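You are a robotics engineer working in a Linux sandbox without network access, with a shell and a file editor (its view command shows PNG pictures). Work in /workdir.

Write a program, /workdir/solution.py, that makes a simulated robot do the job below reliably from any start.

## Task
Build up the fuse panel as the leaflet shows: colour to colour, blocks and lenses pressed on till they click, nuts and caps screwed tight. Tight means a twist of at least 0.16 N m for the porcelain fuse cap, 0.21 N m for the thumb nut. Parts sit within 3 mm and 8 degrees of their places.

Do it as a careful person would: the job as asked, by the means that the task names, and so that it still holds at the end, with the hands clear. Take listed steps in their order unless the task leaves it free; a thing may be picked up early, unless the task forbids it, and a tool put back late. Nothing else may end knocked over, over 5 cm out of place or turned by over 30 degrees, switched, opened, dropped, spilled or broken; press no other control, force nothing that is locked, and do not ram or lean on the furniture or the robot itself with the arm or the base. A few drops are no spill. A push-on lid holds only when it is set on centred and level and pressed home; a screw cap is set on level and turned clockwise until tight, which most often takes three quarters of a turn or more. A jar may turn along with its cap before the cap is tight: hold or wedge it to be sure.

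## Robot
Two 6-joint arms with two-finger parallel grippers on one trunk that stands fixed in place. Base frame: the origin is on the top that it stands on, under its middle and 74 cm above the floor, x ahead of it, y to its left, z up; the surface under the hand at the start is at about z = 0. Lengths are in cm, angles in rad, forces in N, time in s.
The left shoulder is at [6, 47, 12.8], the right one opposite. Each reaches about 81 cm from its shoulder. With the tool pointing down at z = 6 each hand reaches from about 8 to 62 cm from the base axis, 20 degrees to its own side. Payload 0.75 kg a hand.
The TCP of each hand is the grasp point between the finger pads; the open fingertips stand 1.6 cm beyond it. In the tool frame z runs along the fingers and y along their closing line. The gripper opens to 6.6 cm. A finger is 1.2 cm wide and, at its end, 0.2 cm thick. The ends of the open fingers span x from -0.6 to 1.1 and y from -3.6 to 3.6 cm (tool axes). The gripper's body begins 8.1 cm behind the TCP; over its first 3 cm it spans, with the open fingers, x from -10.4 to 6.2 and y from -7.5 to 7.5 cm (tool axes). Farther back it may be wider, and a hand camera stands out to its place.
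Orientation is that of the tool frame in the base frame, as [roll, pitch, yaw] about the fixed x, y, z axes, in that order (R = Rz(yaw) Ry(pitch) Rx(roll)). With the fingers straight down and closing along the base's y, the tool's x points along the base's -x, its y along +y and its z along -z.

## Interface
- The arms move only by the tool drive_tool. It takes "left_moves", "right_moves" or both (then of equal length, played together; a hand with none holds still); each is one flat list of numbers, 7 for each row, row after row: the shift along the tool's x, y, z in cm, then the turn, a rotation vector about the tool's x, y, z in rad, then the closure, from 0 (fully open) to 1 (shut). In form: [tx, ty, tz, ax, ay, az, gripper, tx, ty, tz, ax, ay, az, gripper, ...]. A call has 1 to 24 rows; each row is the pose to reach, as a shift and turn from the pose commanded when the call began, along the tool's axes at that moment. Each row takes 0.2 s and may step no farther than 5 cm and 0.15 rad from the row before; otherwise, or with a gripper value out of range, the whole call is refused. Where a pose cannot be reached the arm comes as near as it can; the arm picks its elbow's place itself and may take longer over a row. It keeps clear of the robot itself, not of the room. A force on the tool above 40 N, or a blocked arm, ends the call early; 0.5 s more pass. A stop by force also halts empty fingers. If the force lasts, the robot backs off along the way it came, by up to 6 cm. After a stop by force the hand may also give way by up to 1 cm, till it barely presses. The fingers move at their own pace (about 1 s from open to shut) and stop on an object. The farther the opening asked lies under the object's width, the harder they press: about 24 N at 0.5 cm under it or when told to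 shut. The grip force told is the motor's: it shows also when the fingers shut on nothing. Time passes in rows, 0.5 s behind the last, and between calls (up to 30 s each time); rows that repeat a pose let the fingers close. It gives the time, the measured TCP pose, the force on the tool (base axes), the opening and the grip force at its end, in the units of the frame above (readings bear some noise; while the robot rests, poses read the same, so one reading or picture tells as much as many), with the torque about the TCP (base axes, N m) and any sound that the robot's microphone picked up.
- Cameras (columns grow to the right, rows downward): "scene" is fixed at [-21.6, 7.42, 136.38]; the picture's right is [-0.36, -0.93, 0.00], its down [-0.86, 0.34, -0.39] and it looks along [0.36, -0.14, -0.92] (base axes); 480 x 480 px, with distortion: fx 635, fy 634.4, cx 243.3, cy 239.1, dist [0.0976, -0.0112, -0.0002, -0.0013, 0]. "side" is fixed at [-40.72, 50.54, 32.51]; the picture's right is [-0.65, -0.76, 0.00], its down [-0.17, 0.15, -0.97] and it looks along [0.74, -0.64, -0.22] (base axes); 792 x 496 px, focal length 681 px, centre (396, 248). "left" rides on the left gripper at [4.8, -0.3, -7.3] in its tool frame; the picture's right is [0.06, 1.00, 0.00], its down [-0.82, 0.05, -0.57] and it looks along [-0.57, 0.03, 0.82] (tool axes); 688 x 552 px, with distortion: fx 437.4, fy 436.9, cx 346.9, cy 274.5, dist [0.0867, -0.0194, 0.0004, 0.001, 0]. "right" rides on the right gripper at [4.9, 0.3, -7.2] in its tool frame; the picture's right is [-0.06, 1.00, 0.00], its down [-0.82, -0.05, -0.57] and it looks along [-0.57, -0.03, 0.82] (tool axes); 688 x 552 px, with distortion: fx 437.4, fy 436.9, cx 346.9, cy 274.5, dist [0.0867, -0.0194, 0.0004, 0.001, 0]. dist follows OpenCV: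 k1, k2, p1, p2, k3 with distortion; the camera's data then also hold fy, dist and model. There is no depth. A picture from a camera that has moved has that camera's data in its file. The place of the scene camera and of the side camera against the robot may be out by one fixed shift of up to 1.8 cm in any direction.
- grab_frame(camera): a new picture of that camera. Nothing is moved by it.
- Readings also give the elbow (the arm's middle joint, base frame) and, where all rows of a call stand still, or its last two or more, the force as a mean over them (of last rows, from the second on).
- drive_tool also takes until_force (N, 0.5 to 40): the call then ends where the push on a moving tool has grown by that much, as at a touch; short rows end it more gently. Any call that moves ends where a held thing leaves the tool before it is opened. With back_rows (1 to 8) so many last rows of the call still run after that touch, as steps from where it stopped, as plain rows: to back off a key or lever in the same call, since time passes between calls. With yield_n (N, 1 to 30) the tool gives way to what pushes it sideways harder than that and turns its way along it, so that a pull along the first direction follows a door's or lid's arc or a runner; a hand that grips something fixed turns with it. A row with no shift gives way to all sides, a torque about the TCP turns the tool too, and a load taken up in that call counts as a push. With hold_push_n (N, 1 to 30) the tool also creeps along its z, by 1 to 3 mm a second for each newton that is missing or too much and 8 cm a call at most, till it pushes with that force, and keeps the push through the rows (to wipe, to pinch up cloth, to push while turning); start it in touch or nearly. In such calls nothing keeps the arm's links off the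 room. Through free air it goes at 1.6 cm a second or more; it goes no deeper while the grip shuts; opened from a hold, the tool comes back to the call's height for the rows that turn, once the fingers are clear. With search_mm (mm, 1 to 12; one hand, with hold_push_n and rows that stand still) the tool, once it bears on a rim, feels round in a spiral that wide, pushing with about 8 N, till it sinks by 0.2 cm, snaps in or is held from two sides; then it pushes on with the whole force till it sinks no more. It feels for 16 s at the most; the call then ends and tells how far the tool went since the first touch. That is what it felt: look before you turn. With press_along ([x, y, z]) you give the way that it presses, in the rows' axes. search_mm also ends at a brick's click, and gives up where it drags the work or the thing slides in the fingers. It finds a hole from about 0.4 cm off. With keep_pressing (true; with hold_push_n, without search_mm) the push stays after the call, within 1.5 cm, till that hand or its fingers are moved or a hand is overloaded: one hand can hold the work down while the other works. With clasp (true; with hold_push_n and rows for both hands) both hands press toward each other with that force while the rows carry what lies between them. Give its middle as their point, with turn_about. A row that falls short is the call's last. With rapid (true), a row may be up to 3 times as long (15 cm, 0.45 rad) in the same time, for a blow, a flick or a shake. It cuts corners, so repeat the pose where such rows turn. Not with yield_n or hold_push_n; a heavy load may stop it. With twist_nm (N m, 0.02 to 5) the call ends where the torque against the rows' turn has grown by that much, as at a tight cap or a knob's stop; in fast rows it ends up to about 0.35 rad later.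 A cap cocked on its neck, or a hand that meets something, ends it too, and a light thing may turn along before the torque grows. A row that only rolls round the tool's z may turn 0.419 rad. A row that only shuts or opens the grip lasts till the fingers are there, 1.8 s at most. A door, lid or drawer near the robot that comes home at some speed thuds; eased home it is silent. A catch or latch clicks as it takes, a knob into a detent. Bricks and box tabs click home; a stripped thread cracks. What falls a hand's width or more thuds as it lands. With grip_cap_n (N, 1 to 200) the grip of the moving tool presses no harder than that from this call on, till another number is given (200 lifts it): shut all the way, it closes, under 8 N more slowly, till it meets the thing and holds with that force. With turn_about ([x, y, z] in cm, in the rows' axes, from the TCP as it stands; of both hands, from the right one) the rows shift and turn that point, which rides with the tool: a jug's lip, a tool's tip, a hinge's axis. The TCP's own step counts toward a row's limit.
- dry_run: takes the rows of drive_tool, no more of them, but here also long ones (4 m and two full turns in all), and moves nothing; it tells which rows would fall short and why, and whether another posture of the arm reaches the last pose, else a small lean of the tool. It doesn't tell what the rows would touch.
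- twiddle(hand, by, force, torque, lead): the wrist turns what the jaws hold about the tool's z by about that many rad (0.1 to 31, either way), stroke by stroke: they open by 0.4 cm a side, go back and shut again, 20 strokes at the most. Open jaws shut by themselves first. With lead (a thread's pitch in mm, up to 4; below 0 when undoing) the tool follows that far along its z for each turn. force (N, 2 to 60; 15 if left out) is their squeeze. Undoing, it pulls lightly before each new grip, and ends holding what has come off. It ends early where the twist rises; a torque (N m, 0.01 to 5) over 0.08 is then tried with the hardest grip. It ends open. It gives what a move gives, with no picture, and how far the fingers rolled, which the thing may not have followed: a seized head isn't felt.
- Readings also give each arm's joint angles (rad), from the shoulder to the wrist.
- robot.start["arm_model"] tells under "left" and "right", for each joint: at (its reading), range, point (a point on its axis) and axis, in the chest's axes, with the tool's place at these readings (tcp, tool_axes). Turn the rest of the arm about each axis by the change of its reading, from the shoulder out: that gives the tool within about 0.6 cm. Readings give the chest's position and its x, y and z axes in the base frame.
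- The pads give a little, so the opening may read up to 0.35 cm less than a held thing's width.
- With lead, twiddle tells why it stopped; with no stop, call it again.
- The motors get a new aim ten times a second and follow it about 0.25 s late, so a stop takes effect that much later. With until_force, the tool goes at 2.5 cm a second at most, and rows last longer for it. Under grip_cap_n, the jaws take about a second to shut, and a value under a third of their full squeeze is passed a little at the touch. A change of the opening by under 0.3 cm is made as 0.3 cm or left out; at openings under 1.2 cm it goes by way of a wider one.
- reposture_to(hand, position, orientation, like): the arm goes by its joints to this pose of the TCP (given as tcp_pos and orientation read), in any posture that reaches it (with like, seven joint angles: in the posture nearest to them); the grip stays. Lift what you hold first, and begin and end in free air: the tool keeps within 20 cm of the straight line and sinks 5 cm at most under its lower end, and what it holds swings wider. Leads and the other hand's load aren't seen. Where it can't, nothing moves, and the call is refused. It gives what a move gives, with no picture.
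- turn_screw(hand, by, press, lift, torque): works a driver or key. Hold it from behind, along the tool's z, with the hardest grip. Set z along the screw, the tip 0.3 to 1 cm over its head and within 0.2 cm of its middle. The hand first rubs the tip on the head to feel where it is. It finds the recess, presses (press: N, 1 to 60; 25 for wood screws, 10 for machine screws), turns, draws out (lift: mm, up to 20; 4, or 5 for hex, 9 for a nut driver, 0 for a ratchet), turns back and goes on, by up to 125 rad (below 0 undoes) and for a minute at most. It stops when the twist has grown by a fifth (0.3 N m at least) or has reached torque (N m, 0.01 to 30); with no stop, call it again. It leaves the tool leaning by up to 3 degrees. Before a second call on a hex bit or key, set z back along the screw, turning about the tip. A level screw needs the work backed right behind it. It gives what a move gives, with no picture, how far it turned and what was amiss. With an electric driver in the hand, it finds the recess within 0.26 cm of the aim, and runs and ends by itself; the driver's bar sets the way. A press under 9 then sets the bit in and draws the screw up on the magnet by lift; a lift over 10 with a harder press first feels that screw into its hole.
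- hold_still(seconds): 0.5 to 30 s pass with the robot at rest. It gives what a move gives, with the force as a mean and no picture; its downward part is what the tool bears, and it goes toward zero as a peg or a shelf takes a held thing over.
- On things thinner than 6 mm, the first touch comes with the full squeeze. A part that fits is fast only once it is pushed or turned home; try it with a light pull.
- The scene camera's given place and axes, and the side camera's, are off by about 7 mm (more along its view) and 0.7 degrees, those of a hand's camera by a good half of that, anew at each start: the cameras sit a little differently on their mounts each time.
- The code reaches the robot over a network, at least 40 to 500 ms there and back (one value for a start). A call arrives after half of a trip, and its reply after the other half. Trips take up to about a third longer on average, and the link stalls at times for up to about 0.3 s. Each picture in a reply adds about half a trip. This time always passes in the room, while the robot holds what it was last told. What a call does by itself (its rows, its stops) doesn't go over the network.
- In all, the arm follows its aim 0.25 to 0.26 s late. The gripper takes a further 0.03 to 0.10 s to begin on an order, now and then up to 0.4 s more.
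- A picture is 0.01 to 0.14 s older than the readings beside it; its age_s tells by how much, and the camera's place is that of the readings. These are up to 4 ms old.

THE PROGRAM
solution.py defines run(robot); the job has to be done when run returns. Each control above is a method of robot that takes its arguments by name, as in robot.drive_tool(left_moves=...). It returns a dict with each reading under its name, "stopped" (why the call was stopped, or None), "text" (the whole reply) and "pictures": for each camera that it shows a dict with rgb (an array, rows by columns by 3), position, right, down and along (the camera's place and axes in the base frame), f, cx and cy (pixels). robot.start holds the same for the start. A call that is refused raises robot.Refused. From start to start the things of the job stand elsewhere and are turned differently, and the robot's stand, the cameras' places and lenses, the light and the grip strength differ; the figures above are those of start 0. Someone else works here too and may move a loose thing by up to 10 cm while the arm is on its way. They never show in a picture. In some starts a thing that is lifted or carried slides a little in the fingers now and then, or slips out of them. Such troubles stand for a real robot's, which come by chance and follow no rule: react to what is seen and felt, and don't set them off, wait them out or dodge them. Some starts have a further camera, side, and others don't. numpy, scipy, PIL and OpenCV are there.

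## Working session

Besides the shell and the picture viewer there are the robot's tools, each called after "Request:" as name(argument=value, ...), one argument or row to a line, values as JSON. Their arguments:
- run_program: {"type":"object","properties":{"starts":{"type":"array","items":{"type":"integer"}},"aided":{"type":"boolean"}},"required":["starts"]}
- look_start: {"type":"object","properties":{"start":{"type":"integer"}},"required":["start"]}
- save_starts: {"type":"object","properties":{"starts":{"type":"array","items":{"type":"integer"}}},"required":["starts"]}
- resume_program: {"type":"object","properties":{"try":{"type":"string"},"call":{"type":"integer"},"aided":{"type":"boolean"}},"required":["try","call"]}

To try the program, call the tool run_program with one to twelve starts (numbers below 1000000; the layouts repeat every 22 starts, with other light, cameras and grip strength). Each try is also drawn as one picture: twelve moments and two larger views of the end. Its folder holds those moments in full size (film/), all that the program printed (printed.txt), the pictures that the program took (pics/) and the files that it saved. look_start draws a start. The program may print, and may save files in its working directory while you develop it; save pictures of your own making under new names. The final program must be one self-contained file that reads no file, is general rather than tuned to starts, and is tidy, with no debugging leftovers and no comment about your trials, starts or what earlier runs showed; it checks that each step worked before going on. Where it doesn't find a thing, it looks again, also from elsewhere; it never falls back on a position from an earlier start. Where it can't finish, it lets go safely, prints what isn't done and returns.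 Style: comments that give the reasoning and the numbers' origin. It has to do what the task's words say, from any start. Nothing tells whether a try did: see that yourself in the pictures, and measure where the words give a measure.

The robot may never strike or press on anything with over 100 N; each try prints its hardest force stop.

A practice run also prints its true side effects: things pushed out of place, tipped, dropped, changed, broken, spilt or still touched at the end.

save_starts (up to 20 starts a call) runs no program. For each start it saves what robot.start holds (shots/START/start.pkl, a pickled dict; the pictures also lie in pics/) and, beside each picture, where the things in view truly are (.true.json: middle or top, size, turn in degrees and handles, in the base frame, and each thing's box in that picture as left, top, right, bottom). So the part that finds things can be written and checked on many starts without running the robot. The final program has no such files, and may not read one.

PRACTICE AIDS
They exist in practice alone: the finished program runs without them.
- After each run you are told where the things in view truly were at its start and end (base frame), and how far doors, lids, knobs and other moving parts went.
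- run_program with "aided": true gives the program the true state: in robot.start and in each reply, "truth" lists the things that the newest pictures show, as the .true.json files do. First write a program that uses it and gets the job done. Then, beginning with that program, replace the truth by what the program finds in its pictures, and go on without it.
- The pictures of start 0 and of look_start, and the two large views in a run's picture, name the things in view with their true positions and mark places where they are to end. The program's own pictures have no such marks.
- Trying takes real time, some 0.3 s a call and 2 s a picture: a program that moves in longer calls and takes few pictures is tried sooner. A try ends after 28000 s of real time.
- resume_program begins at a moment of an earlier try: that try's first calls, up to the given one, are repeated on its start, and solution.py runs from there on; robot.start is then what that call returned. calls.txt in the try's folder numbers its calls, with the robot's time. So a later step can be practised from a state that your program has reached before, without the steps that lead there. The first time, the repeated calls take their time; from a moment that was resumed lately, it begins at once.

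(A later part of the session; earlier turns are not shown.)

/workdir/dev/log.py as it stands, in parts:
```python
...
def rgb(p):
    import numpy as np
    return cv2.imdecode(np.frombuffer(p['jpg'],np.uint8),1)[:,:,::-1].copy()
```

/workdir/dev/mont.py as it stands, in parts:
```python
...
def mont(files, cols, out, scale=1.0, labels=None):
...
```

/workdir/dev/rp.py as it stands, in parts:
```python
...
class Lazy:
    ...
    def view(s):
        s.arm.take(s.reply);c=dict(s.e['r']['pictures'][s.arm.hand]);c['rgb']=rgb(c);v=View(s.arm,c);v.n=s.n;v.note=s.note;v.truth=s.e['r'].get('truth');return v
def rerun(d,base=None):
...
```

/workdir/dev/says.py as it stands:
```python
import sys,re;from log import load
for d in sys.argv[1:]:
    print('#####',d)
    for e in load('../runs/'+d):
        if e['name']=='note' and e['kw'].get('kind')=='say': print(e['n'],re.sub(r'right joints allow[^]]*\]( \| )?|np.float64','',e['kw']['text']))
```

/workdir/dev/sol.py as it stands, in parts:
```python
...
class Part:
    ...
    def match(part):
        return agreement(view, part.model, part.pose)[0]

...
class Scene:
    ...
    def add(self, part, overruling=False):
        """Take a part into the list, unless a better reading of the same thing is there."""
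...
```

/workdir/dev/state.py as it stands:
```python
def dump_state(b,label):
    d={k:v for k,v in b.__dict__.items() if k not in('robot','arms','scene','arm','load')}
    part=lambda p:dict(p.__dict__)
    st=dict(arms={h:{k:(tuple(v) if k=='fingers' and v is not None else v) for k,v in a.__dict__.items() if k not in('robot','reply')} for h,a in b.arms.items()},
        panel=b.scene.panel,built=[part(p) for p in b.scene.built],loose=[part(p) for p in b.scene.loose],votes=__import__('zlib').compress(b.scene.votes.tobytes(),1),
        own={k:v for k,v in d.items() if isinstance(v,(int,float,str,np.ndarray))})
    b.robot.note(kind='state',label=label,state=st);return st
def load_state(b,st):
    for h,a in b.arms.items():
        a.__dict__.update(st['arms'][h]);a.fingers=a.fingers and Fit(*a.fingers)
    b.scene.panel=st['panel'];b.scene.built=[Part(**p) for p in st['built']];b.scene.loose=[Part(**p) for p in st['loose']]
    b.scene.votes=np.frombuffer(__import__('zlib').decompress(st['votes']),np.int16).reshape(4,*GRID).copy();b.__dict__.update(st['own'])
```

Request:
run_program(
  starts=[0,1,2,3,5,7],
  aided=true,
)

```text
start 0: the program ran to its end; ended at 1796 s after 874 calls; force stops 0; side effects: none; picture: runs/015_start0/film.png
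truly, at the start (base frame, cm): fuse panel middle [28.4, -14.6, 3.0], turned -94.0 degrees; cover plate middle [44.7, -15.5, 0.9], turned -89.0 degrees; green gauge ring middle [12.7, 20.1, 0.9], turned 85.0 degrees; green fuse cartridge middle [50.2, 10.4, 2.4], turned 116.0 degrees; red gauge ring middle [32.1, 8.2, 0.9], turned 140.0 degrees; red fuse cartridge middle [25.9, 13.7, 2.4], turned 26.0 degrees; blue gauge ring middle [16.9, -9.1, 0.9], turned -59.0 degrees; blue fuse cartridge middle [33.5, 14.5, 2.4], turned -45.0 degrees; blue terminal block middle [35.5, -41.7, 0.8], turned -34.0 degrees; green terminal block middle [15.8, -26.2, 0.8], turned -56.0 degrees; thumb nut middle [41.6, -51.7, 0.8], turned 23.0 degrees; thumb nut middle [16.9, -34.9, 0.8], turned -18.0 degrees; lamp lens middle [16.2, -15.9, 1.1], turned -72.0 degrees; lamp lens middle [34.5, -34.4, 1.1], turned 15.0 degrees; lamp lens middle [56.2, -42.9, 1.1], turned -95.0 degrees; porcelain fuse cap middle [30.8, 20.7, 2.1], turned -132.0 degrees
truly, at the end (base frame, cm): fuse panel middle [28.4, -14.5, 3.0], turned -94.0 degrees; cover plate middle [28.4, -14.4, 4.9], turned -93.0 degrees; green gauge ring middle [12.7, 20.1, 0.9], turned 85.0 degrees; green fuse cartridge middle [50.2, 10.4, 2.4], turned 116.0 degrees; red gauge ring middle [24.3, -16.5, 5.3], turned 9.0 degrees; red fuse cartridge middle [15.8, -2.6, 1.1], turned 3.0 degrees; blue gauge ring middle [16.9, -9.2, 0.9], turned -60.0 degrees; blue fuse cartridge middle [33.5, 14.5, 2.4], turned -45.0 degrees; blue terminal block middle [29.5, -3.4, 2.9], turned 4.0 degrees; green terminal block middle [15.8, -26.2, 0.8], turned -56.0 degrees; thumb nut middle [24.9, -3.4, 5.2], turned -159.0 degrees; thumb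 nut middle [16.9, -34.9, 0.8], turned -18.0 degrees; lamp lens middle [24.2, -14.2, 5.5], turned -59.0 degrees; lamp lens middle [19.3, -25.4, 1.1], turned 161.0 degrees; lamp lens middle [56.2, -42.9, 1.1], turned -95.0 degrees; porcelain fuse cap middle [30.8, 20.7, 2.1], turned -132.0 degrees
trouble: staged
trouble: the blue ring lies on the panel, out of reach
trouble: the blue ring lies on the panel, out of reach
trouble: the blue ring lies on the panel, out of reach
FAILED Job(kind='block', colour='blue', place=(-10.8, 2.6)) the blue ring lies on the panel, out of reach
trouble: staged
trouble: the red ring lies on the panel, out of reach
trouble: the red ring lies on the panel, out of reach
trouble: the red ring lies on the panel, out of reach
FAILED Job(kind='ring', colour='red', place=(0.0, 3.0)) the red ring lies on the panel, out of reach
trouble: staged
trouble: the red ring lies on the panel, out of reach
trouble: the red ring lies on the panel, out of reach
trouble: the red ring lies on the panel, out of reach
FAILED Job(kind='cartridge', colour='red', place=(0.0, 3.0)) the red ring lies on the panel, out of reach
trouble: something is in the way of the right hand
trouble: staged
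trouble: staged
trouble: staged
clock 1795.9 calls 874

start 1: the program ran to its end; ended at 2603 s after 1131 calls; force stops 0; side effects: none; picture: runs/015_start1/film.png
truly, at the start (base frame, cm): fuse panel middle [14.9, -18.2, 3.0], turned 168.0 degrees; cover plate middle [42.7, -14.5, 0.9], turned -97.0 degrees; green gauge ring middle [11.4, -1.8, 0.9], turned 113.0 degrees; green fuse cartridge middle [6.9, 6.1, 2.4], turned 37.0 degrees; red gauge ring middle [22.2, 10.5, 0.9], turned -142.0 degrees; red fuse cartridge middle [14.4, 25.4, 2.4], turned 61.0 degrees; blue gauge ring middle [37.1, 13.2, 0.9], turned -171.0 degrees; blue fuse cartridge middle [37.4, 4.8, 2.4], turned 146.0 degrees; blue terminal block middle [52.1, -42.2, 0.8], turned 157.0 degrees; green terminal block middle [43.0, -34.2, 0.8], turned -142.0 degrees; thumb nut middle [30.9, -3.1, 0.8], turned 170.0 degrees; thumb nut middle [26.7, -44.7, 0.8], turned 105.0 degrees; lamp lens middle [31.5, -53.9, 1.1], turned -55.0 degrees; lamp lens middle [49.7, -32.9, 1.1], turned 27.0 degrees; lamp lens middle [29.5, -38.7, 1.1], turned 117.0 degrees; porcelain fuse cap middle [30.0, 19.2, 2.1], turned -175.0 degrees
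truly, at the end (base frame, cm): fuse panel middle [14.9, -18.2, 3.0], turned 168.0 degrees; cover plate middle [42.9, -14.2, 0.9], turned -96.0 degrees; green gauge ring middle [11.4, -1.8, 0.9], turned 113.0 degrees; green fuse cartridge middle [6.9, 6.1, 2.4], turned 37.0 degrees; red gauge ring middle [14.2, -21.2, 4.0], turned 8.0 degrees; red fuse cartridge middle [9.0, -22.1, 5.5], turned 73.0 degrees; blue gauge ring middle [37.1, 13.2, 0.9], turned -171.0 degrees; blue fuse cartridge middle [37.4, 4.8, 2.4], turned 146.0 degrees; blue terminal block middle [34.7, -13.8, 0.8], turned -6.0 degrees; green terminal block middle [43.0, -34.2, 0.8], turned -142.0 degrees; thumb nut middle [26.3, -16.3, 5.2], turned -84.0 degrees; thumb nut middle [39.9, -12.1, 1.2], turned -36.0 degrees; lamp lens middle [31.5, -53.9, 1.1], turned -55.0 degrees; lamp lens middle [49.7, -32.9, 1.1], turned 27.0 degrees; lamp lens middle [15.7, -14.1, 5.5], turned -147.0 degrees; porcelain fuse cap middle [14.2, -21.2, 6.0], turned -83.0 degrees
trouble: staged
trouble: something is in the way of the right hand
trouble: the blue ring lies on the panel, out of reach
trouble: the blue ring lies on the panel, out of reach
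FAILED Job(kind='block', colour='blue', place=(-10.8, 2.6)) the blue ring lies on the panel, out of reach
trouble: staged
trouble: the red ring is stuck on the panel
trouble: staged
trouble: no red cartridge is to be had
trouble: no red cartridge is to be had
trouble: no red cartridge is to be had
FAILED Job(kind='cartridge', colour='red', place=(0.0, 3.0)) no red cartridge is to be had
trouble: the panel is not where it was
trouble: a part slipped out of the right hand
trouble: the panel is not where it was
trouble: the grey cover has turned in the fingers
FAILED Job(kind='cover', colour='grey', place=(0.0, 0.0)) the grey cover has turned in the fingers
trouble: staged
trouble: staged
trouble: staged
clock 2602.5 calls 1131

start 2: the program ran to its end; ended at 1644 s after 866 calls; force stops 0; side effects: none; picture: runs/015_start2/film.png
truly, at the start (base frame, cm): fuse panel middle [23.0, -22.9, 3.0], turned -88.0 degrees; cover plate middle [45.1, -13.9, 0.9], turned -89.0 degrees; green gauge ring middle [17.5, -6.0, 0.9], turned -113.0 degrees; green fuse cartridge middle [15.6, 3.5, 2.4], turned -38.0 degrees; red gauge ring middle [36.2, 5.0, 0.9], turned -102.0 degrees; red fuse cartridge middle [41.4, 23.7, 2.4], turned -127.0 degrees; blue gauge ring middle [50.1, 8.0, 0.9], turned 158.0 degrees; blue fuse cartridge middle [32.4, -1.3, 2.4], turned -75.0 degrees; blue terminal block middle [30.5, -41.3, 0.8], turned 4.0 degrees; green terminal block middle [39.3, -35.6, 0.8], turned -19.0 degrees; thumb nut middle [10.8, -31.3, 0.8], turned -69.0 degrees; thumb nut middle [44.3, -45.2, 0.8], turned 137.0 degrees; lamp lens middle [22.6, -43.0, 1.1], turned -53.0 degrees; lamp lens middle [38.7, -41.1, 1.1], turned -169.0 degrees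; lamp lens middle [45.3, -35.3, 1.1], turned 67.0 degrees; porcelain fuse cap middle [27.1, 21.0, 2.1], turned -90.0 degrees
truly, at the end (base frame, cm): fuse panel middle [22.2, -23.2, 3.0], turned -89.0 degrees; cover plate middle [22.2, -23.1, 4.9], turned -88.0 degrees; green gauge ring middle [17.5, -6.0, 0.9], turned -113.0 degrees; green fuse cartridge middle [15.6, 3.5, 2.4], turned -38.0 degrees; red gauge ring middle [25.1, -23.2, 4.0], turned -74.0 degrees; red fuse cartridge middle [20.8, -26.1, 2.6], turned -159.0 degrees; blue gauge ring middle [50.1, 8.0, 0.9], turned 158.0 degrees; blue fuse cartridge middle [32.4, -1.3, 2.4], turned -75.0 degrees; blue terminal block middle [19.6, -31.0, 5.6], turned -178.0 degrees; green terminal block middle [39.3, -35.6, 0.8], turned -19.0 degrees; thumb nut middle [17.7, -12.5, 5.2], turned 111.0 degrees; thumb nut middle [25.0, -16.7, 4.8], turned 171.0 degrees; lamp lens middle [22.6, -43.0, 1.1], turned -53.0 degrees; lamp lens middle [18.0, -23.3, 5.5], turned -167.0 degrees; lamp lens middle [45.3, -35.3, 1.1], turned 67.0 degrees; porcelain fuse cap middle [17.7, -26.4, 6.4], turned 89.0 degrees
trouble: staged
trouble: something is in the way of the right hand
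trouble: the blue ring is stuck on the panel
trouble: a part slipped out of the right hand
FAILED Job(kind='block', colour='blue', place=(-10.8, 2.6)) a part slipped out of the right hand
trouble: staged
trouble: the red ring is stuck on the panel
trouble: staged
trouble: the red cartridge lies on the panel, out of reach
trouble: the red cartridge lies on the panel, out of reach
trouble: the red cartridge lies on the panel, out of reach
FAILED Job(kind='cartridge', colour='red', place=(0.0, 3.0)) the red cartridge lies on the panel, out of reach
trouble: staged
trouble: staged
trouble: staged
clock 1644.0 calls 866

start 3: the program ran to its end; ended at 1739 s after 894 calls; force stops 0; side effects: none; picture: runs/015_start3/film.png
truly, at the start (base frame, cm): fuse panel middle [16.0, -12.3, 3.0], turned -91.0 degrees; cover plate middle [36.4, -9.9, 0.9], turned 88.0 degrees; green gauge ring middle [20.5, 11.7, 0.9], turned -138.0 degrees; green fuse cartridge middle [27.3, 26.9, 2.4], turned -142.0 degrees; red gauge ring middle [40.1, 30.3, 0.9], turned 71.0 degrees; red fuse cartridge middle [36.5, 18.9, 2.4], turned 115.0 degrees; blue gauge ring middle [50.2, 15.9, 0.9], turned 104.0 degrees; blue fuse cartridge middle [12.8, 14.1, 2.4], turned -172.0 degrees; blue terminal block middle [24.5, -45.0, 0.8], turned -88.0 degrees; green terminal block middle [31.4, -34.3, 0.8], turned 30.0 degrees; thumb nut middle [37.5, -42.7, 0.8], turned -37.0 degrees; thumb nut middle [22.5, -38.1, 0.8], turned -89.0 degrees; lamp lens middle [26.1, -32.6, 1.1], turned 111.0 degrees; lamp lens middle [47.5, -32.1, 1.1], turned -162.0 degrees; lamp lens middle [47.0, -38.9, 1.1], turned 157.0 degrees; porcelain fuse cap middle [29.0, 8.6, 2.1], turned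 -85.0 degrees
truly, at the end (base frame, cm): fuse panel middle [15.7, -12.9, 3.0], turned -93.0 degrees; cover plate middle [15.8, -13.0, 4.9], turned -93.0 degrees; green gauge ring middle [20.5, 11.7, 0.9], turned -138.0 degrees; green fuse cartridge middle [27.3, 26.9, 2.4], turned -142.0 degrees; red gauge ring middle [58.7, -47.1, 0.9], turned 62.0 degrees; red fuse cartridge middle [17.6, -3.8, 5.4], turned -180.0 degrees; blue gauge ring middle [50.2, 15.9, 0.9], turned 104.0 degrees; blue fuse cartridge middle [12.8, 14.1, 2.4], turned -172.0 degrees; blue terminal block middle [18.9, -2.3, 2.6], turned -93.0 degrees; green terminal block middle [31.4, -34.3, 0.8], turned 30.0 degrees; thumb nut middle [37.5, -42.7, 0.8], turned -37.0 degrees; thumb nut middle [8.4, -0.2, 1.5], turned 50.0 degrees; lamp lens middle [26.1, -32.6, 1.1], turned 111.0 degrees; lamp lens middle [47.5, -32.1, 1.1], turned -162.0 degrees; lamp lens middle [11.5, -12.7, 5.5], turned -109.0 degrees; porcelain fuse cap middle [21.5, -18.9, 7.3], turned -142.0 degrees
trouble: staged
trouble: staged
trouble: a part slipped out of the right hand
trouble: the red ring lies on the panel, out of reach
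trouble: the red ring lies on the panel, out of reach
FAILED Job(kind='ring', colour='red', place=(0.0, 3.0)) the red ring lies on the panel, out of reach
trouble: staged
trouble: the red ring is stuck on the panel
trouble: the red ring is stuck on the panel
trouble: the red ring lies on the panel, out of reach
FAILED Job(kind='cartridge', colour='red', place=(0.0, 3.0)) the red ring lies on the panel, out of reach
trouble: staged
trouble: the brass nut lies on the panel, out of reach
trouble: the brass nut lies on the panel, out of reach
trouble: the brass nut lies on the panel, out of reach
FAILED Job(kind='nut', colour='brass', place=(-10.8, -4.2)) the brass nut lies on the panel, out of reach
trouble: staged
trouble: staged
clock 1738.5 calls 894

start 5: the program ran to its end; ended at 1872 s after 944 calls; force stops 0; side effects: none; picture: runs/015_start5/film.png
truly, at the start (base frame, cm): fuse panel middle [27.5, -15.0, 3.0], turned -90.0 degrees; cover plate middle [44.3, -19.9, 0.9], turned -88.0 degrees; green gauge ring middle [14.6, -11.3, 0.9], turned 23.0 degrees; green fuse cartridge middle [49.0, 2.1, 2.4], turned 143.0 degrees; red gauge ring middle [24.9, 17.5, 0.9], turned 81.0 degrees; red fuse cartridge middle [8.5, 22.6, 2.4], turned -24.0 degrees; blue gauge ring middle [19.7, 5.0, 0.9], turned 132.0 degrees; blue fuse cartridge middle [46.9, 23.9, 2.4], turned 174.0 degrees; blue terminal block middle [44.6, -41.7, 0.8], turned 165.0 degrees; green terminal block middle [45.0, -50.5, 0.8], turned -89.0 degrees; thumb nut middle [31.3, -39.1, 0.8], turned 78.0 degrees; thumb nut middle [37.3, -38.0, 0.8], turned -151.0 degrees; lamp lens middle [18.0, -30.5, 1.1], turned -92.0 degrees; lamp lens middle [29.1, -33.1, 1.1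], turned 21.0 degrees; lamp lens middle [50.2, -46.8, 1.1], turned 171.0 degrees; porcelain fuse cap middle [34.1, 8.6, 2.1], turned 68.0 degrees
truly, at the end (base frame, cm): fuse panel middle [27.5, -15.0, 3.0], turned -90.0 degrees; cover plate middle [27.5, -15.0, 4.9], turned -90.0 degrees; green gauge ring middle [14.6, -11.3, 0.9], turned 23.0 degrees; green fuse cartridge middle [49.0, 2.1, 2.4], turned 143.0 degrees; red gauge ring middle [30.4, -15.0, 4.0], turned 85.0 degrees; red fuse cartridge middle [25.3, -22.7, 2.6], turned -9.0 degrees; blue gauge ring middle [19.8, 5.1, 0.9], turned 133.0 degrees; blue fuse cartridge middle [46.9, 23.9, 2.4], turned 174.0 degrees; blue terminal block middle [30.1, -4.2, 2.6], turned 90.0 degrees; green terminal block middle [45.0, -50.5, 0.8], turned -89.0 degrees; thumb nut middle [23.3, -4.2, 5.2], turned -99.0 degrees; thumb nut middle [12.8, -2.4, 0.8], turned -4.0 degrees; lamp lens middle [18.0, -30.5, 1.1], turned -92.0 degrees; lamp lens middle [29.1, -33.1, 1.1], turned 21.0 degrees; lamp lens middle [23.7, -10.7, 5.5], turned -141.0 degrees; porcelain fuse cap middle [30.5, -15.0, 6.0], turned 47.0 degrees
trouble: staged
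trouble: staged
trouble: staged
trouble: the red ring could not be taken off the panel
trouble: the red ring lies on the panel, out of reach
trouble: the red cartridge lies on the panel, out of reach
FAILED Job(kind='cartridge', colour='red', place=(0.0, 3.0)) the red cartridge lies on the panel, out of reach
trouble: staged
trouble: the brass nut lies on the panel, out of reach
trouble: staged
trouble: the orange lens lies on the panel, out of reach
trouble: the orange lens lies on the panel, out of reach
trouble: the orange lens lies on the panel, out of reach
FAILED Job(kind='lens', colour='orange', place=(0.0, -4.2)) the orange lens lies on the panel, out of reach
trouble: a part slipped out of the right hand
clock 1872.3 calls 944

start 7: the program ran to its end; ended at 1881 s after 923 calls; force stops 0; side effects: none; picture: runs/015_start7/film.png
truly, at the start (base frame, cm): fuse panel middle [23.5, -10.6, 3.0], turned -88.0 degrees; cover plate middle [39.5, -10.0, 0.9], turned -90.0 degrees; green gauge ring middle [50.1, 22.7, 0.9], turned 64.0 degrees; green fuse cartridge middle [17.3, 19.5, 2.4], turned 25.0 degrees; red gauge ring middle [43.5, 22.7, 0.9], turned 70.0 degrees; red fuse cartridge middle [30.7, 28.8, 2.4], turned -144.0 degrees; blue gauge ring middle [11.9, 6.9, 0.9], turned 19.0 degrees; blue fuse cartridge middle [24.4, 11.3, 2.4], turned -76.0 degrees; blue terminal block middle [6.3, -20.7, 0.8], turned -146.0 degrees; green terminal block middle [40.0, -35.8, 0.8], turned -154.0 degrees; thumb nut middle [42.4, -28.4, 0.8], turned 29.0 degrees; thumb nut middle [21.5, -35.5, 0.8], turned 75.0 degrees; lamp lens middle [4.3, -31.2, 1.1], turned 6.0 degrees; lamp lens middle [51.1, -40.5, 1.1], turned 12.0 degrees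; lamp lens middle [34.9, -35.9, 1.1], turned -45.0 degrees; porcelain fuse cap middle [24.5, 21.0, 2.1], turned -42.0 degrees
truly, at the end (base frame, cm): fuse panel middle [23.5, -12.8, 3.0], turned -93.0 degrees; cover plate middle [23.6, -12.7, 4.9], turned -93.0 degrees; green gauge ring middle [50.1, 22.7, 0.9], turned 64.0 degrees; green fuse cartridge middle [17.3, 19.5, 2.4], turned 25.0 degrees; red gauge ring middle [26.4, -13.1, 4.0], turned 86.0 degrees; red fuse cartridge middle [26.4, -13.0, 5.9], turned 56.0 degrees; blue gauge ring middle [11.9, 6.9, 0.9], turned 19.0 degrees; blue fuse cartridge middle [24.4, 11.3, 2.4], turned -76.0 degrees; blue terminal block middle [21.9, -3.0, 2.3], turned -176.0 degrees; green terminal block middle [40.0, -35.8, 0.8], turned -154.0 degrees; thumb nut middle [20.0, -1.8, 5.2], turned -105.0 degrees; thumb nut middle [7.7, 4.7, 0.8], turned -112.0 degrees; lamp lens middle [4.3, -31.2, 1.1], turned 6.0 degrees; lamp lens middle [19.3, -12.6, 5.5], turned 68.0 degrees; lamp lens middle [19.4, -7.9, 5.5], turned -18.0 degrees; porcelain fuse cap middle [26.5, -13.0, 6.0], turned 89.0 degrees
trouble: staged
trouble: the blue ring is stuck on the panel
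trouble: a part slipped out of the right hand
trouble: the blue ring is stuck on the panel
FAILED Job(kind='block', colour='blue', place=(-10.8, 2.6)) the blue ring is stuck on the panel
trouble: a part slipped out of the right hand
trouble: staged
trouble: staged
trouble: the red cartridge is not home in its place
trouble: staged
trouble: staged
trouble: staged
clock 1880.6 calls 923
```

```bash
cd /workdir/dev; for s in 0 1 2 3 5 7; do echo "## $s"; python3 says.py 015_start$s | grep -E "DROPPED|stray|TROUBLE|FAILED|empty_hands" | sed "s/array//g; s/\['_run.*//; s/\['.*'\]$//" | cut -c1-260; done
```

```text
## 0
129 DROPPED block ((-11.0), (5.0)) truth ([(([-11.15,   0.32]), 90, [2.1, 3.6]), (([ 12.45, -11.76]), 90, [0.0, 1.5])], [28.4, -14.6], -94.0)
129 TROUBLE staged 
144  empty_hands lost True
163  stray ('blue ring', ([6.61, 2.6 , 2.88]), ([-0., -0.,  1.]), '0.49') truth ([(([-11.15,   0.32]), 90, [2.1, 3.6])], [28.4, -14.6], -94.0)
163 TROUBLE the blue ring lies on the panel, out of reach 
163  empty_hands lost False
183  stray ('blue ring', ([6.58, 2.58, 2.83]), ([ 0., -0.,  1.]), '0.49') truth ([(([-11.15,   0.32]), 90, [2.1, 3.6])], [28.4, -14.6], -94.0)
183 TROUBLE the blue ring lies on the panel, out of reach 
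183  empty_hands lost False
203  stray ('blue ring', ([6.58, 2.62, 2.89]), ([ 0., -0.,  1.]), '0.49') truth ([(([-11.15,   0.32]), 90, [2.1, 3.6])], [28.4, -14.6], -94.0)
203 TROUBLE the blue ring lies on the panel, out of reach 
203 FAILED Job(kind='block', colour='blue', place=(-10.8, 2.6)) the blue ring lies on the panel, out of reach
203  empty_hands lost False
240 DROPPED ring ((-4.63828678602416), (5.0)) truth ([(([ 0.17, 13.34]), 90, [-0.1, 3.4]), (([ -4.68, -11.86]), 0, [0.0, 1.8])], [28.4, -14.6], -94.0)
240 TROUBLE staged 
253  empty_hands lost True
274  stray ('red ring', ([-0.73,  2.55,  2.72]), ([-0., -0.,  1.]), '0.49') truth ([(([ 0.17, 13.34]), 90, [-0.1, 3.4]), (([ -4.68, -11.86]), 0, [0.0, 1.8])], [28.4, -14.6], -94.0)
274 TROUBLE the red ring lies on the panel, out of reach 
274  empty_hands lost False
296  stray ('red ring', ([-0.43,  2.29,  2.75]), ([-0., -0.,  1.]), '0.47') truth ([(([ 0.17, 13.34]), 90, [-0.1, 3.4]), (([ -4.68, -11.86]), 0, [0.0, 1.8])], [28.4, -14.6], -94.0)
296 TROUBLE the red ring lies on the panel, out of reach 
296  empty_hands lost False
318  stray ('red ring', ([-0.38,  2.46,  2.63]), ([-0., -0.,  1.]), '0.43') truth ([(([ 0.17, 13.34]), 90, [-0.1, 3.4]), (([ -4.68, -11.86]), 0, [0.0, 1.8])], [28.4, -14.6], -94.0)
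318 TROUBLE the red ring lies on the panel, out of reach 
318 FAILED Job(kind='ring', colour='red', place=(0.0, 3.0)) the red ring lies on the panel, out of reach
318  empty_hands lost False
353 DROPPED cartridge ((-0.1515260945637218), (5.0)) truth ([(([-7.15,  9.02]), 89, [-0.1, 2.9])], [28.4, -14.6], -94.0)
353 TROUBLE staged 
366  empty_hands lost True
387  stray ('red ring', ([-0.63,  2.62,  2.73]), ([0., 0., 1.]), '0.46') truth ([(([-7.15,  9.02]), 89, [-0.1, 2.9])], [28.4, -14.6], -94.0)
387 TROUBLE the red ring lies on the panel, out of reach 
387  empty_hands lost False
409  stray ('red ring', ([-0.51,  2.57,  2.66]), ([0., 0., 1.]), '0.46') truth ([(([-7.15,  9.02]), 89, [-0.1, 2.9])], [28.4, -14.6], -94.0)
409 TROUBLE the red ring lies on the panel, out of reach 
409  empty_hands lost False
431  stray ('red ring', ([-0.27,  2.45,  2.72]), ([-0., -0.,  1.]), '0.37') truth ([(([-7.15,  9.02]), 89, [-0.1, 2.9])], [28.4, -14.6], -94.0)
431 TROUBLE the red ring lies on the panel, out of reach 
431 FAILED Job(kind='cartridge', colour='red', place=(0.0, 3.0)) the red ring lies on the panel, out of reach
431  empty_hands lost False
435 TROUBLE something is in the way of the right hand 
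435  empty_hands lost False
486 DROPPED nut ((-11.0), (-5.0)) truth ([(([ -7.11, -13.03]), 0, [0.0, 1.5]), (([ 21.05, -10.06]), 0, [0.0, 1.5])], [28.4, -14.6], -94.0)
486 TROUBLE staged 
489  empty_hands lost False
660 DROPPED lens ((3.837699592977568), (-5.0)) truth ([(([  2.25, -12.07]), 0, [0.0, 2.1]), (([11.51, -8.32]), 180, [0.0, 2.1])], [28.4, -14.5], -94.0)
660 TROUBLE staged 
673  empty_hands lost False
749 DROPPED cap ((5.096359228987115), (5.0)) truth ([], [28.4, -14.5], -94.0)
749 TROUBLE staged 
762  empty_hands lost True
873  empty_hands lost False
## 1
147 DROPPED block ((-11.0), (5.0)) truth ([(([-18.75,  -8.48]), 77, [0.0, 1.9])], [14.9, -18.2], 168.0)
147 TROUBLE staged 
154  empty_hands lost False
166 TROUBLE something is in the way of the right hand 
166  empty_hands lost False
187  stray ('blue ring', ([6.11, 2.77, 2.73]), ([ 0.9 ,  0.44, -0.  ]), '0.32') truth ([], [14.9, -18.2], 168.0)
187 TROUBLE the blue ring lies on the panel, out of reach 
187  empty_hands lost False
208  stray ('blue ring', ([6.51, 2.51, 3.04]), ([ 0.74,  0.67, -0.  ]), '0.35') truth ([], [14.9, -18.2], 168.0)
208 TROUBLE the blue ring lies on the panel, out of reach 
208 FAILED Job(kind='block', colour='blue', place=(-10.8, 2.6)) the blue ring lies on the panel, out of reach
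208  empty_hands lost False
242 DROPPED ring ((-5.440277540426591), (-0.0014230933443100113)) truth ([(([  6.83, -15.31]), 0, [0.0, 1.8]), (([-5.14, -2.73]), 180, [1.5, 3.3])], [14.9, -18.2], 168.0)
242 TROUBLE staged 
255  empty_hands lost True
276  stray ('red ring', ([-0.06,  2.81,  3.07]), ([-0.51,  0.86, -0.  ]), '0.39') truth ([(([-5.14, -2.73]), 180, [1.5, 3.3])], [14.9, -18.2], 168.0)
281 TROUBLE the red ring is stuck on the panel 
281  empty_hands lost False
302  stray ('red ring', ([-5.19, -2.73,  2.35]), ([ 0., -0.,  1.]), '0.77') truth ([(([-5.14, -2.73]), 180, [1.5, 3.3])], [14.9, -18.3], 168.0)
376 DROPPED cartridge ((4.749766339918924), (5.0)) truth ([(([4.76, 5.  ]), 0, [3.1, 7.9])], [14.9, -18.3], 168.0)
376 TROUBLE staged 
390  empty_hands lost True
411  stray None truth ([(([4.76, 5.  ]), 0, [3.1, 7.9])], [14.9, -18.3], 168.0)
458 TROUBLE no red cartridge is to be had 
458  empty_hands lost False
481  stray None truth ([(([4.76, 5.  ]), 0, [3.1, 7.9])], [14.9, -18.3], 168.0)
532 TROUBLE no red cartridge is to be had 
532  empty_hands lost False
554  stray None truth ([(([4.76, 5.  ]), 0, [3.1, 7.9])], [14.9, -18.3], 168.0)
603 TROUBLE no red cartridge is to be had 
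603 FAILED Job(kind='cartridge', colour='red', place=(0.0, 3.0)) no red cartridge is to be had
603  empty_hands lost False
629 TROUBLE the panel is not where it was 
638  empty_hands lost False
656 TROUBLE a part slipped out of the right hand 
659  empty_hands lost False
685 TROUBLE the panel is not where it was 
694  empty_hands lost False
728 TROUBLE the grey cover has turned in the fingers 
728 FAILED Job(kind='cover', colour='grey', place=(0.0, 0.0)) the grey cover has turned in the fingers
737  empty_hands lost False
754 DROPPED nut ((-11.0), (-4.8898547714564)) truth ([(([-12.59, -18.22]), 0, [0.0, 1.5])], [14.8, -18.3], 168.0)
754 TROUBLE staged 
767  empty_hands lost True
790  stray None truth ([], [14.8, -18.3], 168.0)
925 DROPPED lens ((3.6179110023571166), (-4.515971696294797)) truth ([(([ 3.56, -3.74]), 0, [1.5, 3.6])], [14.9, -18.2], 168.0)
925 TROUBLE staged 
938  empty_hands lost True
960  stray ('orange lens', ([ 3.41, -3.95,  2.41]), ([0., 0., 1.]), '0.82') truth ([(([ 3.56, -3.74]), 0, [1.5, 3.6])], [14.9, -18.2], 168.0)
1031 DROPPED cap ((-2.787882445455911), (5.0)) truth ([], [14.9, -18.2], 168.0)
1031 TROUBLE staged 
1035  empty_hands lost False
1130  empty_hands lost False
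## 2
147 DROPPED block ((-7.677706848748093), (5.0)) truth ([(([-2.95, 18.71]), 90, [0.4, 1.9]), (([13.26, 15.85]), 90, [0.0, 1.5])], [23.0, -22.9], -88.0)
147 TROUBLE staged 
160  empty_hands lost True
172 TROUBLE something is in the way of the right hand 
172  empty_hands lost False
191  stray ('blue ring', ([6.55, 2.64, 3.01]), ([ 0., -0.,  1.]), '0.49') truth ([], [23.0, -22.9], -88.0)
197 TROUBLE the blue ring is stuck on the panel 
197  empty_hands lost False
198 TROUBLE a part slipped out of the right hand 
198 FAILED Job(kind='block', colour='blue', place=(-10.8, 2.6)) a part slipped out of the right hand
198  empty_hands lost False
236 DROPPED ring ((-5.875393314917446), (1.3859975172877643)) truth ([(([-17.18,  -4.5 ]), 0, [0.0, 1.8]), (([-6.65,  3.02]), 40, [2.8, 6.2])], [22.3, -23.1], -89.0)
236 TROUBLE staged 
249  empty_hands lost True
270  stray ('red ring', ([-6.63,  3.35,  3.77]), ([0., 0., 1.]), '0.54') truth ([(([-6.65,  3.02]), 40, [2.8, 6.2])], [22.3, -23.1], -89.0)
276 TROUBLE the red ring is stuck on the panel 
276  empty_hands lost False
297  stray ('red ring', ([-6.76,  3.12,  3.7 ]), ([-0.,  0.,  1.]), '0.49') truth ([(([-6.65,  3.02]), 41, [2.8, 6.2])], [22.2, -23.3], -89.0)
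368 DROPPED cartridge ((0.06114411718282575), (-2.7259424769857263)) truth ([(([ 2.78, -1.45]), 90, [1.2, 3.9]), (([-21.82,  10.58]), 0, [0.0, 4.8])], [22.2, -23.3], -89.0)
368 TROUBLE staged 
381  empty_hands lost True
402  stray ('red cartridge', ([ 3.22, -1.22,  2.46]), ([-0.35,  0.94, -0.  ]), '0.62') truth ([(([ 2.78, -1.45]), 90, [1.2, 3.9])], [22.2, -23.3], -89.0)
402 TROUBLE the red cartridge lies on the panel, out of reach 
402  empty_hands lost False
424  stray ('red cartridge', ([ 3.15, -1.26,  2.53]), ([-0.35,  0.94, -0.  ]), '0.62') truth ([(([ 2.78, -1.45]), 90, [1.2, 3.9])], [22.2, -23.3], -89.0)
424 TROUBLE the red cartridge lies on the panel, out of reach 
424  empty_hands lost False
446  stray ('red cartridge', ([ 3.16, -1.22,  2.47]), ([-0.35,  0.94, -0.  ]), '0.60') truth ([(([ 2.78, -1.45]), 90, [1.2, 3.9])], [22.2, -23.3], -89.0)
446 TROUBLE the red cartridge lies on the panel, out of reach 
446 FAILED Job(kind='cartridge', colour='red', place=(0.0, 3.0)) the red cartridge lies on the panel, out of reach
446  empty_hands lost False
487 DROPPED nut ((-6.329519316396821), (-0.9724414110183348)) truth ([(([  7.8 , -11.54]), 0, [0.0, 1.5]), (([-6.45,  2.81]), 142, [3.0, 6.7])], [22.2, -23.3], -89.0)
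487 TROUBLE staged 
500  empty_hands lost True
523  stray None truth ([(([  7.8 , -11.54]), 0, [0.0, 1.5]), (([-6.45,  2.81]), 142, [3.0, 6.7])], [22.2, -23.3], -89.0)
645 DROPPED lens ((-2.353886403800948), (-5.0)) truth ([(([19.7 ,  0.06]), 0, [0.0, 2.1]), (([-2.19, -4.86]), 0, [4.4, 6.5])], [22.2, -23.3], -89.0)
645 TROUBLE staged 
658  empty_hands lost True
679  stray ('orange lens', ([-2.45, -4.77,  4.8 ]), ([0., 0., 1.]), '0.84') truth ([(([-2.19, -4.86]), 0, [4.4, 6.5])], [22.2, -23.3], -89.0)
752 DROPPED cap ((0.7485385583371542), (-1.0882305353282362)) truth ([(([ 0.08, -1.1 ]), 0, [5.7, 11.5])], [22.2, -23.2], -89.0)
752 TROUBLE staged 
768  empty_hands lost True
865  empty_hands lost False
## 3
133 DROPPED block ((-8.870342421173332), (5.0)) truth ([(([-21.16,   9.23]), 180, [0.0, 2.1])], [16.0, -12.3], -91.0)
133 TROUBLE staged 
138  empty_hands lost False
265 DROPPED ring ((5.936023172953567), (5.0)) truth ([(([-24.07,   4.08]), 0, [0.0, 1.8]), (([12.05, 14.71]), 90, [-0.1, 3.4])], [16.0, -12.3], -91.0)
265 TROUBLE staged 
270  empty_hands lost False
334 TROUBLE a part slipped out of the right hand 
339  empty_hands lost False
360  stray ('red ring', ([-0.15,  3.3 ,  3.13]), ([-0.41,  0.91, -0.  ]), '0.48') truth ([], [16.0, -12.3], -91.0)
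360 TROUBLE the red ring lies on the panel, out of reach 
360  empty_hands lost False
382  stray ('red ring', ([-0.19,  3.29,  3.11]), ([-0.42,  0.91, -0.  ]), '0.48') truth ([], [16.0, -12.3], -91.0)
382 TROUBLE the red ring lies on the panel, out of reach 
382 FAILED Job(kind='ring', colour='red', place=(0.0, 3.0)) the red ring lies on the panel, out of reach
382  empty_hands lost False
420 DROPPED cartridge ((5.5618070549282645), (5.0)) truth ([(([ 9.06, 13.56]), 91, [0.2, 2.7])], [16.0, -12.3], -91.0)
420 TROUBLE staged 
433  empty_hands lost True
454  stray ('red ring', ([-0.5 ,  3.28,  2.92]), ([0., 0., 1.]), '0.35') truth ([], [16.0, -12.3], -91.0)
460 TROUBLE the red ring is stuck on the panel 
460  empty_hands lost False
481  stray ('red ring', ([-0.32,  3.47,  2.95]), ([0., 0., 1.]), '0.38') truth ([], [15.9, -12.5], -92.0)
486 TROUBLE the red ring is stuck on the panel 
486  empty_hands lost False
508  stray ('red ring', ([-0.16,  3.27,  3.26]), ([-0.4 ,  0.92,  0.  ]), '0.50') truth ([], [15.7, -12.9], -93.0)
508 TROUBLE the red ring lies on the panel, out of reach 
508 FAILED Job(kind='cartridge', colour='red', place=(0.0, 3.0)) the red ring lies on the panel, out of reach
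508  empty_hands lost False
556 DROPPED nut ((-11.0), (-5.0)) truth ([(([-12.3 ,  -8.05]), 142, [-0.4, 3.4])], [15.7, -12.9], -93.0)
556 TROUBLE staged 
572  empty_hands lost True
595  stray ('brass nut', ([-10.38,  -7.59,   3.8 ]), ([ 1.  , -0.02,  0.  ]), '0.39') truth ([(([-12.3 ,  -8.05]), 142, [-0.4, 3.4])], [15.7, -12.9], -93.0)
595 TROUBLE the brass nut lies on the panel, out of reach 
595  empty_hands lost False
619  stray ('brass nut', ([-10.44,  -7.63,   3.8 ]), ([ 1.  , -0.05,  0.  ]), '0.39') truth ([(([-12.3 ,  -8.05]), 142, [-0.4, 3.4])], [15.7, -12.9], -93.0)
619 TROUBLE the brass nut lies on the panel, out of reach 
619  empty_hands lost False
643  stray ('brass nut', ([-10.34,  -7.61,   3.78]), ([ 1.  , -0.05,  0.  ]), '0.42') truth ([(([-12.3 ,  -8.05]), 142, [-0.4, 3.4])], [15.7, -12.9], -93.0)
643 TROUBLE the brass nut lies on the panel, out of reach 
643 FAILED Job(kind='nut', colour='brass', place=(-10.8, -4.2)) the brass nut lies on the panel, out of reach
643  empty_hands lost False
659 DROPPED lens ((4.002064483048194), (-5.0)) truth ([(([19.13, 11.42]), 0, [0.0, 2.1]), (([ 4.56, -4.77]), 0, [4.4, 6.5])], [15.7, -12.9], -93.0)
659 TROUBLE staged 
672  empty_hands lost True
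693  stray ('orange lens', ([ 4.49, -4.71,  4.95]), ([0., 0., 1.]), '0.82') truth ([(([ 4.56, -4.77]), 0, [4.4, 6.5])], [15.7, -12.9], -93.0)
769 DROPPED cap ((3.1808373571242026), (5.0)) truth ([(([3.15, 4.87]), 0, [4.4, 10.2])], [15.7, -12.9], -93.0)
769 TROUBLE staged 
782  empty_hands lost True
893  empty_hands lost False
## 5
137 DROPPED block ((-11.0), (5.0)) truth ([(([-17.3,   1.2]), 90, [0.0, 1.5])], [27.5, -15.0], -90.0)
137 TROUBLE staged 
140  empty_hands lost False
247 DROPPED ring ((2.7298664362179785), (-0.8324907390418832)) truth ([(([ -3.7, -12.9]), 0, [0.0, 1.8]), (([ 2.7, -1.1]), 0, [1.5, 3.3]), (([-20. ,  -7.8]), 0, [0.0, 1.8])], [27.5, -15.0], -90.0)
247 TROUBLE staged 
260  empty_hands lost True
281  stray ('red ring', ([ 2.65, -1.04,  2.43]), ([-0., -0.,  1.]), '0.86') truth ([(([ -3.7, -12.9]), 0, [0.0, 1.8]), (([ 2.7, -1.1]), 0, [1.5, 3.3])], [27.5, -15.0], -90.0)
358 DROPPED cartridge ((4.6803513605980225), (0.3835285227438985)) truth ([(([ 7.5, -2.1]), 90, [1.3, 3.8])], [27.5, -15.0], -90.0)
358 TROUBLE staged 
371  empty_hands lost True
392  stray ('red ring', ([ 8.28, -2.09,  2.65]), ([ 0.15,  0.99, -0.  ]), '0.73') truth ([(([ 7.5, -2.1]), 90, [1.3, 3.8])], [27.5, -15.0], -90.0)
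398 TROUBLE the red ring could not be taken off the panel 
398  empty_hands lost False
419  stray ('red ring', ([ 8.44, -2.11,  2.64]), ([ 0.16,  0.99, -0.  ]), '0.74') truth ([(([ 7.7, -2.2]), 90, [1.3, 3.8])], [27.5, -15.0], -90.0)
419 TROUBLE the red ring lies on the panel, out of reach 
419  empty_hands lost False
441  stray ('red cartridge', ([ 8.05, -2.25,  2.43]), ([ 0.15,  0.99, -0.  ]), '0.64') truth ([(([ 7.7, -2.2]), 90, [1.3, 3.8])], [27.5, -15.0], -90.0)
441 TROUBLE the red cartridge lies on the panel, out of reach 
441 FAILED Job(kind='cartridge', colour='red', place=(0.0, 3.0)) the red cartridge lies on the panel, out of reach
441  empty_hands lost False
480 DROPPED nut ((-9.664472184179388), (-3.28057234148453)) truth ([(([24.1,  3.8]), 0, [0.0, 1.5]), (([-8.8, -4.9]), 0, [4.4, 5.9])], [27.5, -15.0], -90.0)
480 TROUBLE staged 
495  empty_hands lost True
518  stray ('brass nut', ([-9.92, -4.99,  4.03]), ([-0.,  0., -1.]), '0.55') truth ([(([-8.8, -4.9]), 0, [4.4, 5.9])], [27.5, -15.0], -90.0)
518 TROUBLE the brass nut lies on the panel, out of reach 
518  empty_hands lost False
542  stray ('brass nut', ([-9.51, -4.99,  4.28]), ([ 0., -0.,  1.]), '0.74') truth ([(([-8.8, -4.9]), 0, [4.4, 5.9])], [27.5, -15.0], -90.0)
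694 DROPPED lens ((-4.84062525915796), (-3.76610232047802)) truth ([(([15.5, -9.5]), 0, [0.0, 2.1]), (([18.1,  1.6]), 0, [0.0, 2.1]), (([-4.3, -3.8]), 0, [4.4, 6.5])], [27.5, -15.0], -90.0)
694 TROUBLE staged 
707  empty_hands lost True
728  stray ('orange lens', ([-5.05, -3.56,  4.1 ]), ([-0.,  0.,  1.]), '0.80') truth ([(([-4.3, -3.8]), 0, [4.4, 6.5])], [27.5, -15.0], -90.0)
728 TROUBLE the orange lens lies on the panel, out of reach 
728  empty_hands lost False
750  stray ('orange lens', ([-4.93, -3.57,  4.3 ]), ([-0.,  0.,  1.]), '0.84') truth ([(([-4.3, -3.8]), 0, [4.4, 6.5])], [27.5, -15.0], -90.0)
750 TROUBLE the orange lens lies on the panel, out of reach 
750  empty_hands lost False
772  stray ('orange lens', ([-4.96, -3.56,  4.23]), ([-0.,  0.,  1.]), '0.76') truth ([(([-4.3, -3.8]), 0, [4.4, 6.5])], [27.5, -15.0], -90.0)
772 TROUBLE the orange lens lies on the panel, out of reach 
772 FAILED Job(kind='lens', colour='orange', place=(0.0, -4.2)) the orange lens lies on the panel, out of reach
772  empty_hands lost False
806 TROUBLE a part slipped out of the right hand 
821  empty_hands lost False
943  empty_hands lost False
## 7
149 DROPPED block ((-11.0), (4.934810270782293)) truth ([(([-9.49, -2.27]), 90, [1.5, 3.0])], [23.5, -10.6], -88.0)
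149 TROUBLE staged 
165  empty_hands lost True
184  stray ('blue ring', ([6.6 , 2.62, 3.06]), ([0., 0., 1.]), '0.51') truth ([(([-9.49, -2.27]), 90, [1.5, 3.0])], [23.5, -10.6], -88.0)
190 TROUBLE the blue ring is stuck on the panel 
190  empty_hands lost False
191 TROUBLE a part slipped out of the right hand 
191  empty_hands lost False
210  stray ('blue ring', ([6.58, 2.61, 3.09]), ([-0.,  0.,  1.]), '0.51') truth ([(([-9.64, -1.93]), 90, [1.5, 3.0])], [22.9, -11.1], -89.0)
215 TROUBLE the blue ring is stuck on the panel 
215 FAILED Job(kind='block', colour='blue', place=(-10.8, 2.6)) the blue ring is stuck on the panel
215  empty_hands lost False
217 TROUBLE a part slipped out of the right hand 
217  empty_hands lost False
263 DROPPED ring ((2.852026353975571), (5.0)) truth ([(([2.75, 4.85]), 3, [3.0, 5.0]), (([-19.17, -12.62]), 0, [0.0, 1.8])], [23.5, -12.9], -93.0)
263 TROUBLE staged 
276  empty_hands lost True
297  stray ('red ring', ([2.59, 5.03, 3.31]), ([-0., -0.,  1.]), '0.84') truth ([(([2.75, 4.85]), 3, [3.0, 5.0])], [23.5, -12.9], -93.0)
369 DROPPED cartridge ((4.720133758045083), (5.0)) truth ([(([5.03, 5.27]), 0, [3.1, 7.9]), (([-24.21,  -0.37]), 0, [0.0, 4.8])], [23.5, -12.9], -93.0)
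369 TROUBLE staged 
382  empty_hands lost True
403  stray ('red cartridge', ([5.11, 5.3 , 6.16]), ([-0., -0.,  1.]), '0.72') truth ([(([5.03, 5.27]), 0, [3.1, 7.9])], [23.5, -12.9], -93.0)
451 TROUBLE the red cartridge is not home in its place 
451  empty_hands lost False
524 DROPPED nut ((-11.0), (-5.0)) truth ([(([14.59, 19.69]), 0, [0.0, 1.5]), (([-16.65, -16.69]), 0, [0.0, 1.5])], [23.5, -12.8], -93.0)
524 TROUBLE staged 
532  empty_hands lost False
681 DROPPED lens ((-4.395362218627478), (-5.0)) truth ([(([-4.68, -4.35]), 0, [4.4, 6.5])], [23.5, -12.8], -93.0)
681 TROUBLE staged 
696  empty_hands lost True
717  stray None truth ([(([-4.68, -4.35]), 0, [4.4, 6.5])], [23.5, -12.8], -93.0)
798 DROPPED cap ((1.5302075042240233), (-2.8158629695824393)) truth ([], [23.5, -12.8], -93.0)
798 TROUBLE staged 
811  empty_hands lost True
922  empty_hands lost False
```

```bash
cd /workdir/dev; cat rp.py mont.py
```

```text
from data import *
import pickle,zlib
exec(open('state.py').read())
class Lazy:
    def __init__(s,arm,e,reply,note): s.arm,s.e,s.reply,s.note,s.n=arm,e,reply,note,e['n']
    def view(s):
        s.arm.take(s.reply);c=dict(s.e['r']['pictures'][s.arm.hand]);c['rgb']=rgb(c);v=View(s.arm,c);v.n=s.n;v.note=s.note;v.truth=s.e['r'].get('truth');return v
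def rerun(d,base=None):
    L=load('../runs/'+d);b=Handler(Fake(L));V=[];note={};reply=L[0]['r']
    states=[e['kw']['state'] for e in (load('../runs/'+base) if base else L) if e['name']=='note' and e['kw'].get('kind')=='state']
    if states: load_state(b,states[0])
    for e in L[1:]:
        if 'left_width' in e['r']: reply=e['r']
        if e['name']=='note' and e['kw'].get('kind')!='say': note=e['kw']
        if e['name']=='grab_frame': V.append(Lazy(b.arms[e['kw']['camera']],e,reply,note));note={}
    return L,b,V,states
def held_overlay(v,held,half=2.6,out=260,**kw):
    return overlay(v,in_air(held.model),v.tool@held.pose,apply(v.tool@held.pose,[0,0,KINDS[held.kind].height/2]),half,out,**kw)
def recal(b,d):
    c,P=pickle.load(open(f'/tmp/cal_{d}.pkl','rb'))
    for h,a in b.arms.items(): a.offset,a.flex,a.mount=c[h]
    b.scene.panel=P
def noted(d,kind,base=None):
    """(view, note) for notes that follow their picture"""
    L,b,V,S=rerun(d,base);byn={lz.n:lz for lz in V};last=None
    for e in L:
        if e['name']=='grab_frame': last=byn[e['n']]
        if e['name']=='note' and e['kw'].get('kind')==kind: yield last,e['kw'],b
import cv2, numpy as np, sys
def mont(files, cols, out, scale=1.0, labels=None):
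    ims=[cv2.imread(f) if isinstance(f,str) else f for f in files]
    h=max(i.shape[0] for i in ims); w=max(i.shape[1] for i in ims)
    rows=(len(ims)+cols-1)//cols
    M=np.zeros((rows*h,cols*w,3),np.uint8)
    for k,i in enumerate(ims):
        i=i.copy()
        if labels: cv2.putText(i,str(labels[k]),(4,18),0,0.6,(0,255,255),2)
        M[k//cols*h:k//cols*h+i.shape[0],k%cols*w:k%cols*w+i.shape[1]]=i
    if scale!=1: M=cv2.resize(M,None,fx=scale,fy=scale,interpolation=cv2.INTER_AREA if scale<1 else cv2.INTER_CUBIC)
    cv2.imwrite(out,M)
```

```bash
cd /workdir/dev; cat data.py | head -40; cat > st1.py <<'E'
from m4 import *
from mont import mont
import re
def cases(runs):
    for d in runs:
        L,b,V,S=rerun(d);seen=set();job=None
        for e in L:
            if e['name']=='note' and e['kw'].get('kind')=='state': st=e['kw']['state']
            if e['name']=='note' and e['kw'].get('kind')=='say':
                t=e['kw']['text'];m=re.match(r"@@ job \('(\w+)', '(\w+)'",t)
                if m: job=m.groups()
                if t.startswith(' stray'):
                    load_state(b,st)
                    yield d,e['n'],job,b,[lz for lz in V if lz.n<=e['n']][-5:],job not in seen,[x for x in L if x['n']<=e['n'] and x['r'].get('truth')][-1]['r']['truth']
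                    seen.add(job)
RUNS=['015_start%d'%s for s in (0,1,2,3,5,7)]
if __name__=='__main__':
    ims=[];lab=[]
    for d,n,job,b,V,first,tr in cases(RUNS):
        if first: ims.append(V[1].view().rgb[:,:,::-1]);lab.append('%s %d %s'%(d[9:],n,job[0]))
    mont(ims,5,'../v/st1.png',.55,lab);print(len(ims))
E
python3 st1.py
```

```text
from c1 import *
def session(st,run='005'):
    L,A,V=replay(f'../runs/{run}_start{st}');P=None;truth=None
    for e in L:
        k=e['kw']
        if e['name']=='note' and k.get('kind')=='calibration':
            a=A[k['hand']];a.offset,a.flex,a.mount,a.calibrated=k['offset'],k['flex'],k['mount'],True;P=k['P']
        if e['name']=='note' and k.get('kind')=='truth': truth=k['truth']
    for a in A.values(): a.gain=white_balance([v for v in V if v.arm is a and v.note.get('kind')=='survey'])
    for v in V: v.refresh()
    return A,V,P,truth
def crop(v,c,half=3.2,out=330):
    uv=v.project(np.array(c));r=half*v.f/norm(np.array(c)-v.camera[:3,3]);s=out/(2*r)
    M=np.array([[s,0,out/2-s*uv[0]],[0,s,out/2-s*uv[1]]]);return cv2.warpAffine(v.rgb[:,:,::-1],M,(out,out),flags=cv2.INTER_CUBIC),M

PAL={'table':(110,150,110),'white':(255,255,255),'brass':(40,170,220),'red':(0,0,255),'green':(0,255,0),'blue':(255,60,0),'orange':(0,110,255),'black':(0,0,0),'glare':(255,0,255),'any':(90,70,70)}
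def classimg(v):
    pal=np.zeros((len(COLOURS),3),np.uint8)
    for k,c in PAL.items(): pal[COLOUR_INDEX[k]]=c
    return pal[v.classes]
def overlay(v,model,T,c=None,half=3,out=270,camera=None,**kw):
    im,M=crop(v,T[:3,3] if c is None else c,half,out);l=outline(v,model,inv(v.camera if camera is None else camera)@T,spacing=4,**kw)
    if l:
        for p in l.uv@M[:,:2].T+M[:,2]: cv2.circle(im,tuple(np.round(p*16).astype(int)),14,(255,0,255),-1,cv2.LINE_AA,4)
    return im
25
```

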